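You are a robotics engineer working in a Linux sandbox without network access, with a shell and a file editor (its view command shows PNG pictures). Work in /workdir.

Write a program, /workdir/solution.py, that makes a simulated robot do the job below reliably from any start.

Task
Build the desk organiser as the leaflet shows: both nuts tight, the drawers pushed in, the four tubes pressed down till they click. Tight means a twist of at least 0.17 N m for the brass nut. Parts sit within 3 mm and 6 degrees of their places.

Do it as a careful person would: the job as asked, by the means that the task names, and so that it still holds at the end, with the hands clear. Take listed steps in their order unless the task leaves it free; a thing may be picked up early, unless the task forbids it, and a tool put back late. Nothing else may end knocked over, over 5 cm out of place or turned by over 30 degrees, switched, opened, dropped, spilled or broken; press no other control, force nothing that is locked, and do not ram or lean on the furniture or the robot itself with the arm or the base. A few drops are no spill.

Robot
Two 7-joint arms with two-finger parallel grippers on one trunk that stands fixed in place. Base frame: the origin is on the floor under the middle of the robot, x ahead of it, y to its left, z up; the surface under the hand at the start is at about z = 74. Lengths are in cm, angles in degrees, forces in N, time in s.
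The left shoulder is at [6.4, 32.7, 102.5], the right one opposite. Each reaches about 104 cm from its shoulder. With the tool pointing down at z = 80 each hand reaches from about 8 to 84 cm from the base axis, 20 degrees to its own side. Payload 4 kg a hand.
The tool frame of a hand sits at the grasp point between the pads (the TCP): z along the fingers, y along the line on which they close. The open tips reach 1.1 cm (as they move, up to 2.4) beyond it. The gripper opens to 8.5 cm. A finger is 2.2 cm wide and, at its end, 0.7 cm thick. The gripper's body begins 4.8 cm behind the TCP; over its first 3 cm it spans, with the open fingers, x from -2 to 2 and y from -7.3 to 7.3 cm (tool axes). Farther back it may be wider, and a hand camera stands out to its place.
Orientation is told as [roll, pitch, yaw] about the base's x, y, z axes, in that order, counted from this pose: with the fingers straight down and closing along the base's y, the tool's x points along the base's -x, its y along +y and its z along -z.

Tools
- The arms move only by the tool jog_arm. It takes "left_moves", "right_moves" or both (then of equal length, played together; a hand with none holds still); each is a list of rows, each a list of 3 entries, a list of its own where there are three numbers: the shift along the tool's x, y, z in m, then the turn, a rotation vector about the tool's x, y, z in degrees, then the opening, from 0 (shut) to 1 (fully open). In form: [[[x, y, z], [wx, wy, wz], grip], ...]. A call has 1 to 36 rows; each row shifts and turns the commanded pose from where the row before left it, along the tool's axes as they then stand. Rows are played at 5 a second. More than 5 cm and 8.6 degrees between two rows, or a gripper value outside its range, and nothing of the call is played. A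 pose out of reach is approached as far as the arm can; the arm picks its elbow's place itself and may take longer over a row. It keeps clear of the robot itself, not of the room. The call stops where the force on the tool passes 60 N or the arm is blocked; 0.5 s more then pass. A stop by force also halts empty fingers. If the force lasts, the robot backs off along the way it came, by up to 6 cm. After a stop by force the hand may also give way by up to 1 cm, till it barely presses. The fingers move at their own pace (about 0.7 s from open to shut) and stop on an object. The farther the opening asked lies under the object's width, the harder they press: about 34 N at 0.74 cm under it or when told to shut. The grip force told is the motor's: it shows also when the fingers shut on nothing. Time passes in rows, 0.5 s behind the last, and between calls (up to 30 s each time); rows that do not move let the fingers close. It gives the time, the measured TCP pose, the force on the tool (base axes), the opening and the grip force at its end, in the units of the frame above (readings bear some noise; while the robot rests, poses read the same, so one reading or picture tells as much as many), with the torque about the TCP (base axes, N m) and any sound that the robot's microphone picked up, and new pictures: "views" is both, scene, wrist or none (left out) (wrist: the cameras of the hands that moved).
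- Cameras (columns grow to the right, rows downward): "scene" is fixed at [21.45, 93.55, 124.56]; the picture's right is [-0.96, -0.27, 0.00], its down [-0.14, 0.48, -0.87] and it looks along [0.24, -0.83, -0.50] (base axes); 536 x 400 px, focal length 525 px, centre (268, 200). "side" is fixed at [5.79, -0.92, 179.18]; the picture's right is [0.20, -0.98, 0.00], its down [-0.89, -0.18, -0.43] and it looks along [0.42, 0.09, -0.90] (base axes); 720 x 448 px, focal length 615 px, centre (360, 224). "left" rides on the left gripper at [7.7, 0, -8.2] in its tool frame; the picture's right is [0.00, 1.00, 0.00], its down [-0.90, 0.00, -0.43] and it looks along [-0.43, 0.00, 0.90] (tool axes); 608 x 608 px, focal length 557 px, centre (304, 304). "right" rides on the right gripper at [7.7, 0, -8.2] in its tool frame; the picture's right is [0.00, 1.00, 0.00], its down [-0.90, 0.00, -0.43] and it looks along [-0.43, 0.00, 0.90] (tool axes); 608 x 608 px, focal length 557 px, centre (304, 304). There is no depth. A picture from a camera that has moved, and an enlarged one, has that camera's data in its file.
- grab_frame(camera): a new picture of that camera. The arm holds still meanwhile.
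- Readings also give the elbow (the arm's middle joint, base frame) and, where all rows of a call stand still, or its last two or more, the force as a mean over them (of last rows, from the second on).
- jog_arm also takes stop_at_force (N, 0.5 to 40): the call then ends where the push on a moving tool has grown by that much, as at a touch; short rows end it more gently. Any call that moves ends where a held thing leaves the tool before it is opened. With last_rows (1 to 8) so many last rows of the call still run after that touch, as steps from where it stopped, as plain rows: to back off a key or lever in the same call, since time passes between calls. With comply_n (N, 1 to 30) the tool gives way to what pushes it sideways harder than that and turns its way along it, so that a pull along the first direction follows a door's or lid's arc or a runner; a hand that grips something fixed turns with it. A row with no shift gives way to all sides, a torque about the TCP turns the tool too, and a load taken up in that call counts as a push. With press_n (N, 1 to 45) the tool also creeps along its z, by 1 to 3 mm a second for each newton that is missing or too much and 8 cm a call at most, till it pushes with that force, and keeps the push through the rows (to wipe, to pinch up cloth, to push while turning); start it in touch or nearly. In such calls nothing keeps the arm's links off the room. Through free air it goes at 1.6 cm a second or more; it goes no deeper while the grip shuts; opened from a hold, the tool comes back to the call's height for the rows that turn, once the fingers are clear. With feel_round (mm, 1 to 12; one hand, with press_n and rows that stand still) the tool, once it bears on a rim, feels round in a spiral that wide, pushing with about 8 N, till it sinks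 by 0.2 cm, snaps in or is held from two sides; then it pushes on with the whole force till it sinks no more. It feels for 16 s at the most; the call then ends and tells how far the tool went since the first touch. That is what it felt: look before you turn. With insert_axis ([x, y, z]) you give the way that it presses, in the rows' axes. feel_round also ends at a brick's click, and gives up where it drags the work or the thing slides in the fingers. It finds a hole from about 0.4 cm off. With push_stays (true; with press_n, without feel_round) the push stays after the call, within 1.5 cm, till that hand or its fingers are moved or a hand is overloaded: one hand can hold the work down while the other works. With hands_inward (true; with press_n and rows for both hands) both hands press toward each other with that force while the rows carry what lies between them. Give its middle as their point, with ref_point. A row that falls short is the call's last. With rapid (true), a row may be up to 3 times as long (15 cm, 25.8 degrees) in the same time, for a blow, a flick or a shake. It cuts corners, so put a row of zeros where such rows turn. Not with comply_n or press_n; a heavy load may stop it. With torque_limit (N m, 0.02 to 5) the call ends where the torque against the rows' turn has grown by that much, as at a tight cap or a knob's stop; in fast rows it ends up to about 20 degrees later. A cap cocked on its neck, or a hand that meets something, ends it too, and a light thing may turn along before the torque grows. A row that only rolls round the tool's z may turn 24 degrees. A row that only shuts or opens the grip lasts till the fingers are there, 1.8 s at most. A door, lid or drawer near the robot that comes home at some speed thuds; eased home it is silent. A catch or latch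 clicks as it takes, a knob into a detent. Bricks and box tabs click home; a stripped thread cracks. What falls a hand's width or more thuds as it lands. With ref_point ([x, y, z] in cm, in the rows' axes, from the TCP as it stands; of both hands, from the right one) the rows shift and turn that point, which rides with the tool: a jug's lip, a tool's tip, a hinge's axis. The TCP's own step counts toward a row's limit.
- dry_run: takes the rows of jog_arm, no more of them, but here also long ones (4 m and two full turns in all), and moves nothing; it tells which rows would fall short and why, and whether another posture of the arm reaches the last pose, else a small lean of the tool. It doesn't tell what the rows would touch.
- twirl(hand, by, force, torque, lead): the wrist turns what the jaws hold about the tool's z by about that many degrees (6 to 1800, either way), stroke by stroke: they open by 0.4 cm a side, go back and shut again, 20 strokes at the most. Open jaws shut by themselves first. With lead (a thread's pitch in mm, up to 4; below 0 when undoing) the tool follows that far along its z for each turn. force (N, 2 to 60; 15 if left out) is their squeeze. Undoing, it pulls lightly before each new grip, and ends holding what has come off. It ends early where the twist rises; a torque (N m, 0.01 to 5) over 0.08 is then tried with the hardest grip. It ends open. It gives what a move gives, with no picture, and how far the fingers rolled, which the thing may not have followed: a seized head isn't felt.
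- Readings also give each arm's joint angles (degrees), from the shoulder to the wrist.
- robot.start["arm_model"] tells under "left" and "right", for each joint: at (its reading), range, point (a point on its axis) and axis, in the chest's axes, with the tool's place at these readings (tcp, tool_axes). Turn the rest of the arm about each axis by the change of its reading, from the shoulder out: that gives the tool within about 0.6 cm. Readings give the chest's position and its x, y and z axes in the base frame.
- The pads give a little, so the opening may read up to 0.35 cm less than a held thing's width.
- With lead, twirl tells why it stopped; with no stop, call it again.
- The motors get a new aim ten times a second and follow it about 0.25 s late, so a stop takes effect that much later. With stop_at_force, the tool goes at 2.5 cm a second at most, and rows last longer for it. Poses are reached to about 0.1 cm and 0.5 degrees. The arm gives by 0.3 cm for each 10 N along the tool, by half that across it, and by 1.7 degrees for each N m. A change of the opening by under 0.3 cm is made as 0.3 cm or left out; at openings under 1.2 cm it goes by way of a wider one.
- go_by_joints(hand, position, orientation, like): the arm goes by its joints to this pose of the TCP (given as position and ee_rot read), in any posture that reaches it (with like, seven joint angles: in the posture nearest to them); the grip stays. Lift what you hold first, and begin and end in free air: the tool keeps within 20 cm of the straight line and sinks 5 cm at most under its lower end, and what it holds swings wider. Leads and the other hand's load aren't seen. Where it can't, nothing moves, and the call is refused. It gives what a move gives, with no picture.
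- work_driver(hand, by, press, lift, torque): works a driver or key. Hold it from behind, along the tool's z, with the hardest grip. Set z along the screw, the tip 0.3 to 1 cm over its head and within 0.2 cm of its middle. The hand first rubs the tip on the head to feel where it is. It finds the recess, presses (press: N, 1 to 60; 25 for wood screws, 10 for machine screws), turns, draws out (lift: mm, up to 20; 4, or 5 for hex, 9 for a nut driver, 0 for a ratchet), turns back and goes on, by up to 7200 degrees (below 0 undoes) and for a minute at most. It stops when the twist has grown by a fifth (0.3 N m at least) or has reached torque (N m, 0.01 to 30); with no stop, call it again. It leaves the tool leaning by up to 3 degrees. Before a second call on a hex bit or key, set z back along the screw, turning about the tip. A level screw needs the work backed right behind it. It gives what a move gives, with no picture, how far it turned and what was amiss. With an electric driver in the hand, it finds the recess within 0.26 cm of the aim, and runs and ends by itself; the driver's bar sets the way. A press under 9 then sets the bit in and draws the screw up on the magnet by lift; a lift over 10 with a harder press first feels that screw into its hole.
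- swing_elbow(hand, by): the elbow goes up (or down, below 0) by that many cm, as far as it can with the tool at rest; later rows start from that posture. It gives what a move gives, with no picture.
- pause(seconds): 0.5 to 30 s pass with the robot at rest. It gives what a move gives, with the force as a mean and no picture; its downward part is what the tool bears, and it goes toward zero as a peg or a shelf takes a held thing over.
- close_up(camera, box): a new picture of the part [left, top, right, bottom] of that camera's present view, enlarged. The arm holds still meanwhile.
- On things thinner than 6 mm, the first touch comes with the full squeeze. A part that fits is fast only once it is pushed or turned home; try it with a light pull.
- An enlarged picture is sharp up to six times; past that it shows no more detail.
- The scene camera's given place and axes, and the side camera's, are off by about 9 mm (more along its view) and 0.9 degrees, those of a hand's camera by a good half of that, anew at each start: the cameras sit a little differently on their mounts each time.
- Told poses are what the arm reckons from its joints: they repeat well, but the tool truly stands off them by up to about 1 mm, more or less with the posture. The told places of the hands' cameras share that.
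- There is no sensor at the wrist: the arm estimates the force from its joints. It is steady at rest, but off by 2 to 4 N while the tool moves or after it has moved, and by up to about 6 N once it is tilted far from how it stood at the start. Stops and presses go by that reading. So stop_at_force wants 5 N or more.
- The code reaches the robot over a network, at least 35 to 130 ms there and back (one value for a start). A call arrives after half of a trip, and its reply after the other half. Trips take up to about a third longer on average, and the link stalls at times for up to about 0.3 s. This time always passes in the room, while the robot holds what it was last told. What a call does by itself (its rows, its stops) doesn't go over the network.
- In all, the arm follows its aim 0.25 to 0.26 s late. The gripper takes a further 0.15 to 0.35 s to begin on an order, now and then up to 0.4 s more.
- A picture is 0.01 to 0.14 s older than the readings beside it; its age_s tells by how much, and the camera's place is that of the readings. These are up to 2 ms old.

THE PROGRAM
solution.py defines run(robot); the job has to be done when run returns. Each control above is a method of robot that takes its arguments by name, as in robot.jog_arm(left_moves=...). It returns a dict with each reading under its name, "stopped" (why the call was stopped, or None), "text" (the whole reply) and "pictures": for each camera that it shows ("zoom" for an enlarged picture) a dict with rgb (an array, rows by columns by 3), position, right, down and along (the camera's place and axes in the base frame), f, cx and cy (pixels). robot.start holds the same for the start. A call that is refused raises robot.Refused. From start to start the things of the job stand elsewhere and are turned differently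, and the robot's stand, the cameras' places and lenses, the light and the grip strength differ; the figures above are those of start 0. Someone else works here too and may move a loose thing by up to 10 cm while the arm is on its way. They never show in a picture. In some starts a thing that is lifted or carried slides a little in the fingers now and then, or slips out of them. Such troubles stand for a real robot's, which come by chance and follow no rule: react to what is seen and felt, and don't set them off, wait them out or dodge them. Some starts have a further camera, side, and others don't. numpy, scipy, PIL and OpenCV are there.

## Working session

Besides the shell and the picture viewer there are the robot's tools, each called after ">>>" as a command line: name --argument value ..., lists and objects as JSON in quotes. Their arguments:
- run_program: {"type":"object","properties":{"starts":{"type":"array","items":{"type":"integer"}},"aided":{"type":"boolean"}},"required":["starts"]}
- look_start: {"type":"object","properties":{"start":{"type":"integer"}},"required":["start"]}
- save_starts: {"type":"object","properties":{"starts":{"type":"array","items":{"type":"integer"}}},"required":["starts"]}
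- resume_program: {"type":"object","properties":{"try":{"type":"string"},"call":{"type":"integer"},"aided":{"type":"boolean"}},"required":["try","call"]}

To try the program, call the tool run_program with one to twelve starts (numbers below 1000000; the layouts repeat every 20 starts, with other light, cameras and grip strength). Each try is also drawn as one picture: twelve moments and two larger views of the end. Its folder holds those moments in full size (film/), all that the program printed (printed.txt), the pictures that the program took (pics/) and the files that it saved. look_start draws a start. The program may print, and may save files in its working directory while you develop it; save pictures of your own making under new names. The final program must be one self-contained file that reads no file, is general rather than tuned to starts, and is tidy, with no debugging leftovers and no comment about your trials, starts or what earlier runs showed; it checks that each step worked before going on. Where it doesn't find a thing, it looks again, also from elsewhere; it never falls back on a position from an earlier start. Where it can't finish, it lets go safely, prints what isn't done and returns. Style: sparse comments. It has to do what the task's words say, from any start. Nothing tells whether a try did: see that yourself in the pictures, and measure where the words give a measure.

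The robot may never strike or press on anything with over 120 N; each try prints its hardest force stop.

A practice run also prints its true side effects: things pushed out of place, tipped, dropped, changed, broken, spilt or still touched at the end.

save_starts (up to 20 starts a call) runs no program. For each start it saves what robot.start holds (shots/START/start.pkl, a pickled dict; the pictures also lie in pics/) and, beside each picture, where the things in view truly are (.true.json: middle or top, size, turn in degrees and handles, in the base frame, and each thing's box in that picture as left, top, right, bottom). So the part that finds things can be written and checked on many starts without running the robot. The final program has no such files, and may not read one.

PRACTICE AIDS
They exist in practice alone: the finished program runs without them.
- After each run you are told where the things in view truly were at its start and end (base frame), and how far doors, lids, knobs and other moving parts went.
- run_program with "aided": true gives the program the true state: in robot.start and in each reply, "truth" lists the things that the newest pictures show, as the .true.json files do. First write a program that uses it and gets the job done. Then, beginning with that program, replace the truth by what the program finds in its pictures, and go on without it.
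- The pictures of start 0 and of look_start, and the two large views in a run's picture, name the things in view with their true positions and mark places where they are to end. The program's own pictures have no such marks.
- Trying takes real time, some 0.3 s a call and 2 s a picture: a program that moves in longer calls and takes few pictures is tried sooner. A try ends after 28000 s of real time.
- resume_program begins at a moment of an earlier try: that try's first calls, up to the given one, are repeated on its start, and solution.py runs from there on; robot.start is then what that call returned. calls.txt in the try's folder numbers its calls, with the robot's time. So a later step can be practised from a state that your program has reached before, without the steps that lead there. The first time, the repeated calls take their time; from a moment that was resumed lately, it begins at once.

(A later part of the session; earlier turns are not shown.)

```bash
cd /workdir && wc -l src/*.py dev/* && cat src/a_math.py src/b_arm.py src/c_hand.py
```

```text
   138 src/a_math.py
    83 src/b_arm.py
   217 src/c_hand.py
   244 src/d_parts.py
   360 src/e_vision.py
   263 src/f_world.py
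   215 src/g_grasps.py
   206 src/h_eyes.py
   196 src/i_handling.py
   419 src/j_builder.py
    32 dev/base.py
    18 dev/dbg.py
    23 dev/drop.py
     8 dev/ed.py
    23 dev/exp_noise.py
    93 dev/geo1.py
     4 dev/lg.sh
    11 dev/lib.py
     5 dev/make.sh
    10 dev/mont.py
    13 dev/off.py
     8 dev/resume.sh
    24 dev/rr.py
    10 dev/se.py
    39 dev/sm.py
    25 dev/stock.py
    10 dev/summ.py
   139 dev/trace.py
    11 dev/truth.py
    32 dev/v3.py
  2879 total
"""Builds the desk organiser from its leaflet with two arms and their hand cameras."""
import contextlib
import copy
import functools
import itertools
import re

import cv2
import numpy as np
from scipy.optimize import least_squares
from scipy.spatial.transform import Rotation

X, Y, Z = np.eye(3)
DOWN = np.diag([-1.0, 1.0, -1.0])


class Trouble(Exception):
    """A step did not work."""


class Dropped(Trouble):
    """A part has left the fingers."""


class Blocked(Trouble):
    """No hand gets at a part."""


class Lost(Trouble):
    """The organiser has moved."""


def vec(*values):
    return np.array(values, float)


def norm(v):
    return float(np.linalg.norm(v))


def unit(v):
    return v / (np.linalg.norm(v, axis=-1, keepdims=True) + 1e-12)


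def turn(axis, degrees=1.0):
    return cv2.Rodrigues(np.radians(degrees) * np.asarray(axis, float))[0]


def turn_of(R):
    return Rotation.from_matrix(R).as_rotvec(degrees=True)


def wrap(degrees, period=360.0):
    return (degrees + period / 2) % period - period / 2


def heading(v):
    return float(np.degrees(np.arctan2(v[1], v[0])))


def angle(a, b):
    return float(np.degrees(np.arccos(np.clip(unit(a) @ unit(b), -1, 1))))


def aligning(a, b):
    """The least turn that takes direction a to direction b."""
    return turn(unit(np.cross(a, b)), angle(a, b))


class Pose:
    """A rigid frame: place p (cm) and axes R."""

    def __init__(self, p=(0, 0, 0), R=None):
        self.p = np.array(p, float)
        self.R = np.eye(3) if R is None else np.array(R, float)

    def __matmul__(self, other):
        if isinstance(other, Pose):
            return Pose(self.R @ other.p + self.p, self.R @ other.R)
        return np.asarray(other, float) @ self.R.T + self.p

    @property
    def inv(self):
        return Pose(-self.R.T @ self.p, self.R.T)

    @property
    def yaw(self):
        return heading(self.R[:, 0])

    @property
    def tilt(self):
        return angle(self.R[:, 2], Z)

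    def shifted(self, by):
        return Pose(self.p + by, self.R)

    def up(self, by):
        return self.shifted(by * Z)

    def at_height(self, z):
        return self.up(z - self.p[2])

    def along(self, by):
        return self.shifted(by * self.R[:, 2])

    def nudged(self, d):
        """Shifted (cm) and turned (degrees) along its own axes."""
        return self @ Pose(d[:3], turn(d[3:]))

    def offset(self, other):
        d = self.inv @ other
        return np.r_[d.p, turn_of(d.R)]

    def gap(self, other):
        d = self.offset(other)
        return norm(d[:3]), norm(d[3:])


def flat(x, y, z, yaw=0.0):
    return Pose((x, y, z), turn(Z, yaw))


def tool_pose(p, yaw=0.0, pitch=0.0):
    return Pose(p, turn(Z, yaw) @ turn(Y, pitch) @ DOWN)


def between(a, b, laps=0, step=4.5, degrees=8.0):
    """Even steps from a to b; laps adds whole turns about the vertical."""
    quat = Rotation.from_matrix(b.R @ a.R.T).as_quat()
    spin = wrap(2 * np.degrees(np.arctan2(quat[2], quat[3]))) + 360 * laps
    lean = turn_of(turn(Z, -spin) @ b.R @ a.R.T)
    n = int(np.ceil(max(norm(b.p - a.p) / step, np.hypot(spin, norm(lean)) / degrees, 1e-6)))
    return [Pose(a.p + t * (b.p - a.p), turn(Z, t * spin) @ turn(lean, t) @ a.R)
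            for t in np.arange(1, n + 1) / n]


def through(poses, **limits):
    return [p for a, b in zip(poses, poses[1:]) for p in between(a, b, **limits)]


ELBOW_FLOOR, WRIST = 100.0, 31.0


class Arm:
    """Kinematics of one arm, from the model that the robot gives."""

    def __init__(self, model, chest):
        self.zero = np.array(model["at"], float)
        self.low, self.high = np.array(model["range"], float).T
        self.points = chest @ np.array(model["point"], float)
        self.axes = unit(np.array(model["axis"], float) @ chest.R.T)
        self.tool = chest @ Pose(model["tcp"], Rotation.from_matrix(np.array(model["tool_axes"]).T).as_matrix())
        self.shoulder = self.points[1]

    def stretch(self, tool):
        """From the shoulder to the wrist."""
        return tool.along(-WRIST).p - self.shoulder

    def forward(self, q):
        R, t = np.eye(3), np.zeros(3)
        points, axes = np.empty((7, 3)), np.empty((7, 3))
        for i, (point, axis, d) in enumerate(zip(self.points, self.axes, q - self.zero)):
            points[i], axes[i] = R @ point + t, R @ axis
            R = R @ turn(axis, d)
            t = points[i] - R @ point
        return Pose(R @ self.tool.p + t, R @ self.tool.R), points, axes

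    def margin(self, q):
        room = np.minimum(q - self.low, self.high - q)
        return float(min(room.min(), room[3] if q[3] > 70 else room[3] - 14))

    def solve(self, q, goal, rounds=8, relax=2.0):
        """Joint angles near q that reach the goal, drifting off the limits; None if there are none."""
        q = np.array(q, float)
        for k in range(rounds):
            pose, points, axes = self.forward(q)
            error = np.r_[(goal.p - pose.p) / 30, cv2.Rodrigues(goal.R @ pose.R.T)[0].ravel()]
            size = norm(error)
            if size < 2e-3 and k:
                return q
            J = np.vstack([np.cross(axes, pose.p - points).T / 30, axes.T])
            push = (np.exp((self.low - q) / 15) - np.exp((q - self.high) / 15)) * 4
            push[1] -= np.sign(q[1]) * np.clip((abs(q[1]) - 55) / 60, 0, 1)
            push = np.radians(np.clip(push, -1, 1) * relax) * (k < rounds - 4 and (k == 0 or size > 0.02))
            free = np.ones(7)
            for _ in range(3):
                A = J * free
                inverse = A.T @ np.linalg.inv(A @ A.T + 1e-4 * np.eye(6))
                dq = np.degrees(push * free + inverse @ (error * min(1, 0.5 / (size + 1e-9)) - A @ push))
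                stuck = ((q <= self.low) & (dq < 0)) | ((q >= self.high) & (dq > 0))
                if not stuck.any():
                    break
                free[stuck] = 0
            q = np.clip(q + dq * min(1, 30 / (abs(dq).max() + 1e-9)), self.low, self.high)
        return None

    def follow(self, q, poses):
        """The least room to a joint limit along the poses; negative if they can't be followed."""
        room = 90.0
        for pose in poses:
            nxt = self.solve(q, pose)
            if nxt is None or abs(nxt - q).max() > 35 or self.forward(nxt)[1][3][2] < ELBOW_FLOOR:
                return -1.0
            q = nxt
            room = min(room, self.margin(q))
        return room

    def postures(self, goal):
        """Different joint solutions for a pose, with the elbow up."""
        bearing = np.sign(self.axes[0][2]) * heading(self.stretch(goal))
        found = []
        for swing, flip, wrist, roll in itertools.product((0, -55, 55), (1, -1), (1, -1), (-90, 90)):
            q = vec(bearing - swing * 0.6, 35, swing, 85, -swing * 0.4, 75, roll)
            if flip < 0:
                q[:3] = q[0] + 180, -q[1], q[2] + 180
            if wrist < 0:
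                q[4:6] = q[4] + 180, -q[5]
            q = self.solve(np.clip(wrap(q), self.low + 3, self.high - 3), goal, rounds=30, relax=4.0)
            if q is not None and all(abs(q - other).max() > 20 for other in found):
                found.append(q)
        return [q for q in found if self.forward(q)[1][3][2] > ELBOW_FLOOR + 8]


FULL_OPENING, REACH = 8.5, 72.6
CAMERA = Pose((7.7, 0, -8.2), turn(Y, -25.4) @ turn(Z, 90))


def view_pose(target, distance, yaw=0.0, pitch=0.0):
    """The tool pose from which the hand's camera looks at the target."""
    R = tool_pose((0, 0, 0), yaw, pitch).R
    return Pose(target - R @ (distance * CAMERA.R[:, 2] + CAMERA.p), R)


class Hand:
    """One arm with its gripper and camera; keeps the commanded pose, since the rows are steps from it."""

    def __init__(self, robot, side):
        self.robot, self.side = robot, side
        self.sign = 1 if side == "left" else -1
        start = robot.start
        self.arm = Arm(start["arm_model"][side], Pose(start["chest position"], np.array(start["chest axes"]).T))
        self.load, self.held, self.grasp = None, None, None
        self.mount, self.white, self.clicks, self.shunned = CAMERA, None, 0, []
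        self.read(start)
        self.aim, self.readings, self.opening = self.pose, 1, self.width

    def read(self, reply):
        def get(key):
            return np.array(reply[f"{self.side}_{key}"], float)

        self.clicks += bool(re.search("heard:.*(snap|click)", reply.get("text", "")))
        self.pose = Pose(get("position"), Rotation.from_euler("xyz", get("ee_rot"), degrees=True).as_matrix() @ DOWN)
        self.q, self.force = get("joint angles"), get("force")
        self.width, self.finger_force = float(get("width")), float(get("finger_force"))
        if self.load and self.width < min(self.grasp.width, 2.0) / 2:
            self.reckon(afresh=True)
            raise Dropped(f"the {self.load.kind} slipped out of the fingers")
        return reply

    def reckon(self, afresh=False):
        """The arm comes to rest a little off its commanded pose; the running mean of the readings tells that pose."""
        self.readings = 1 if afresh else min(self.readings + 1, 4)
        self.aim = self.aim.nudged(self.aim.offset(self.pose) / self.readings)

    def look(self):
        picture = self.robot.grab_frame(camera=self.side)["pictures"][self.side]
        return View(picture, self.pose.p, self.mount, self.width, self.white)

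    def call(self, control, **arguments):
        """A control that moves the hand by itself."""
        reply = self.read(getattr(self.robot, control)(hand=self.side, **arguments))
        self.reckon(afresh=True)
        return reply

    def rows(self, poses):
        grip = float(np.clip(self.opening / FULL_OPENING, 0, 1))
        steps = [a.offset(b) for a, b in zip([self.aim] + poses, poses)]
        return [[(d[:3] / 100).tolist(), d[3:].tolist(), grip] for d in steps]

    def play(self, poses, **options):
        """Plays the poses as rows; tells whether they ran without a stop."""
        for i in range(0, len(poses), 36):
            part = poses[i:i + 36]
            reply = self.read(self.robot.jog_arm(**{self.side + "_moves": self.rows(part)}, **options))
            if reply["stopped"] or (i + 36 < len(poses) and self.pose.gap(part[-1])[0] > 2.0):
                self.reckon(afresh=True)
                return False
            self.aim = part[-1]
        return True

    def travel(self, poses):
        """Plays poses through free air and makes sure of the last."""
        poses = [self.eased(p) for p in poses]
        for _ in range(2):
            ran = self.play(poses)
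            shift, twist = self.pose.gap(poses[-1])
            self.reckon(afresh=not ran or shift > 0.3 or twist > 1.2)
            if not ran or (shift < 0.35 and twist < 1.5):
                break
            poses = between(self.aim, poses[-1], step=2) + poses[-1:]
        if not ran or shift > 1.0 or twist > 3.0:
            raise Trouble(f"the {self.side} hand was stopped on its way")

    def move(self, *goals, step=3.0):
        self.travel(through([self.aim, *goals], step=step))

    def touch(self, goal, force, step=0.2):
        """Moves toward the goal till it meets that force, and lets up where it has not got there."""
        way = unit(goal.p - self.aim.p)
        ran = self.play(between(self.aim, goal, step=step), stop_at_force=force)
        got = goal.shifted(way * ((self.pose.p - goal.p) @ way))
        if not ran:
            self.aim = got
        elif norm(got.p - goal.p) > 0.4:
            self.play(between(goal, got))

    def wiggle(self, radius, depth):
        """Circles on the spot while it bears down, so that a chamfer finds its hole."""
        middle = self.aim.up(-depth)
        ring = [Pose(middle.p + radius * turn(Z, a) @ X, turn(Z, 3 * radius * np.sin(np.radians(1.5 * a))) @ middle.R)
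                for a in range(0, 720, 30)]
        self.play([middle, *ring, middle])

    def settle(self, goal, points=(0, 0, 0), way=Z):
        """In free air: steps up to the goal again till these points of the tool are in line with their places."""
        for _ in range(8):
            self.play(between(self.aim, goal.up(0.4).nudged([0, 0, 0, 0, 0, 1.2])) + [goal, goal])
            self.reckon()
            if abs(np.cross(self.pose @ points - goal @ points, way)).max() < 0.05:
                break

    def set_opening(self, opening):
        if abs(opening - self.opening) > 0.05:
            self.opening = opening
            self.play([self.aim])

    def strain(self, tool):
        """How awkward a tool pose is for this arm; infinite where it is out of reach."""
        stretch, tilt = norm(self.arm.stretch(tool)), angle(tool.R[:, 2], -Z)
        other_shoulder = norm((tool.along(-WRIST).p - self.arm.shoulder * (1, -1, 1))[:2])
        if not 27 < stretch < REACH + 0.05 or tilt > 63 or other_shoulder < 20:
            return np.inf
        return ((tilt / 30) ** 2 + 0.45 * (1 + tool.R[0, 0]) + (max(stretch - 67, 0) / 4) ** 2
                + (max(36 - stretch, 0) / 6) ** 2 + 0.01 * max(-self.sign * tool.p[1], 0)
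                + sum(5 for p in self.shunned if norm(p.p - tool.p) < 9 and p.gap(tool)[1] < 10))

    def eased(self, tool, pivot=None, limit=REACH):
        """The pose, leaned about the pivot or the TCP till the arm reaches it."""
        pivot = tool.p if pivot is None else pivot
        for _ in range(12):
            stretch = self.arm.stretch(tool)
            if norm(stretch) < limit + 0.04:
                break
            R = turn(unit(np.cross(stretch, Z)), min(1.9 * (norm(stretch) - limit), 4))
            tool = Pose(pivot + R @ (tool.p - pivot), R @ tool.R)
        return tool

    def room_along(self, q, poses):
        return self.arm.follow(q, map(self.eased, poses))

    def reaches(self, route, later=()):
        """Asks the robot; the other arm will have left by the time of the later poses."""
        poses = [*route, *later]
        few = [self.eased(p) for p in poses[::-1][::len(poses) // 34 + 1][::-1]]
        try:
            text = self.robot.dry_run(**{self.side + "_moves": self.rows(few)})["text"]
        except self.robot.Refused:
            return True
        return "fall short" not in text or (bool(later) and "other arm" in text and self.reaches(route))

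    @staticmethod
    def routes(start, goal, safe):
        lift, over = (p.at_height(max(p.p[2], safe)) for p in (start, goal))
        for laps in (0, 1, -1):
            across = between(lift, over, laps)
            if laps == 0 or len(across) <= 42:
                yield between(start, lift) + across + between(over, goal, step=2.5)

    def station(self, R):
        """A pose in free air on the arm's own side."""
        return Pose(vec(40, 26 * self.sign, 108) + 12 * R[:, 2] * (1, 1, 0), R)

    def postures_for(self, goal, then, safe):
        """Postures at the station from which the goal and the poses after it can be reached, best first."""
        station = self.station(goal.R)
        path = through([station, goal.at_height(max(goal.p[2], safe)), goal, *then], step=7, degrees=12)
        outward = self.sign * unit(np.cross(Z, self.arm.stretch(station)))
        scored = []
        for q in self.arm.postures(station):
            swing = outward @ (self.arm.forward(q)[1][3] - self.arm.shoulder)
            room = min(self.room_along(q, path), self.arm.margin(q)) if swing > -5 else -1
            if room >= 0:
                scored.append((min(room, 30) - 0.4 * abs(swing - 12) - 0.02 * abs(q - self.q).max(), room, q))
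        return [s[1:] for s in sorted(scored, key=lambda s: -s[0])]

    def can_go(self, goal, then, safe):
        later = through([goal, *then], step=7, degrees=12)
        return (any(self.room_along(self.q, route + later) >= 0 for route in self.routes(self.aim, goal, safe))
                or bool(self.postures_for(goal, then, safe)))

    def route(self, goal, then, safe):
        """A way to the goal, if need be after a change of posture, that leaves the poses after it in reach."""
        later = through([goal, *then], step=7, degrees=12)

        def direct(need):
            for route in self.routes(self.aim, goal, safe):
                if self.room_along(self.q, route + later) >= need and self.reaches(route, later):
                    return route

        route, postures = direct(0 if self.load else 5), None
        for need in (5, 0):
            if not route and not need:
                route = direct(0)
            if not route and postures is None:
                postures = self.postures_for(goal, then, safe)
            for q in [q for room, q in postures if (room >= 5) == bool(need)][:3] if not route else ():
                if not route and self.change_posture(self.station(goal.R), q):
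                    route = direct(0)
        return route

    def go(self, goal, then=(), safe=100.0):
        """Travels to the goal, no lower than safe on the way across."""
        route = self.route(goal, then, safe) or (len(then) > 2 and self.route(goal, then[:2], safe))
        if not route:
            self.shunned.append(goal)
            raise Trouble(f"the {self.side} hand does not reach {np.round(goal.p)}")
        self.travel(route + [goal])

    def change_posture(self, goal, q):
        lift = self.aim.at_height(max(self.aim.p[2], 100.0))
        if norm(self.aim.p - self.station(lift.R).p) > 1:
            self.move(lift, self.station(lift.R))
        rpy = Rotation.from_matrix(goal.R @ DOWN).as_euler("xyz", degrees=True)
        try:
            self.call("go_by_joints", position=goal.p.tolist(), orientation=rpy.tolist(), like=q.tolist())
        except self.robot.Refused:
            return False
        return self.pose.gap(goal)[0] < 2
```

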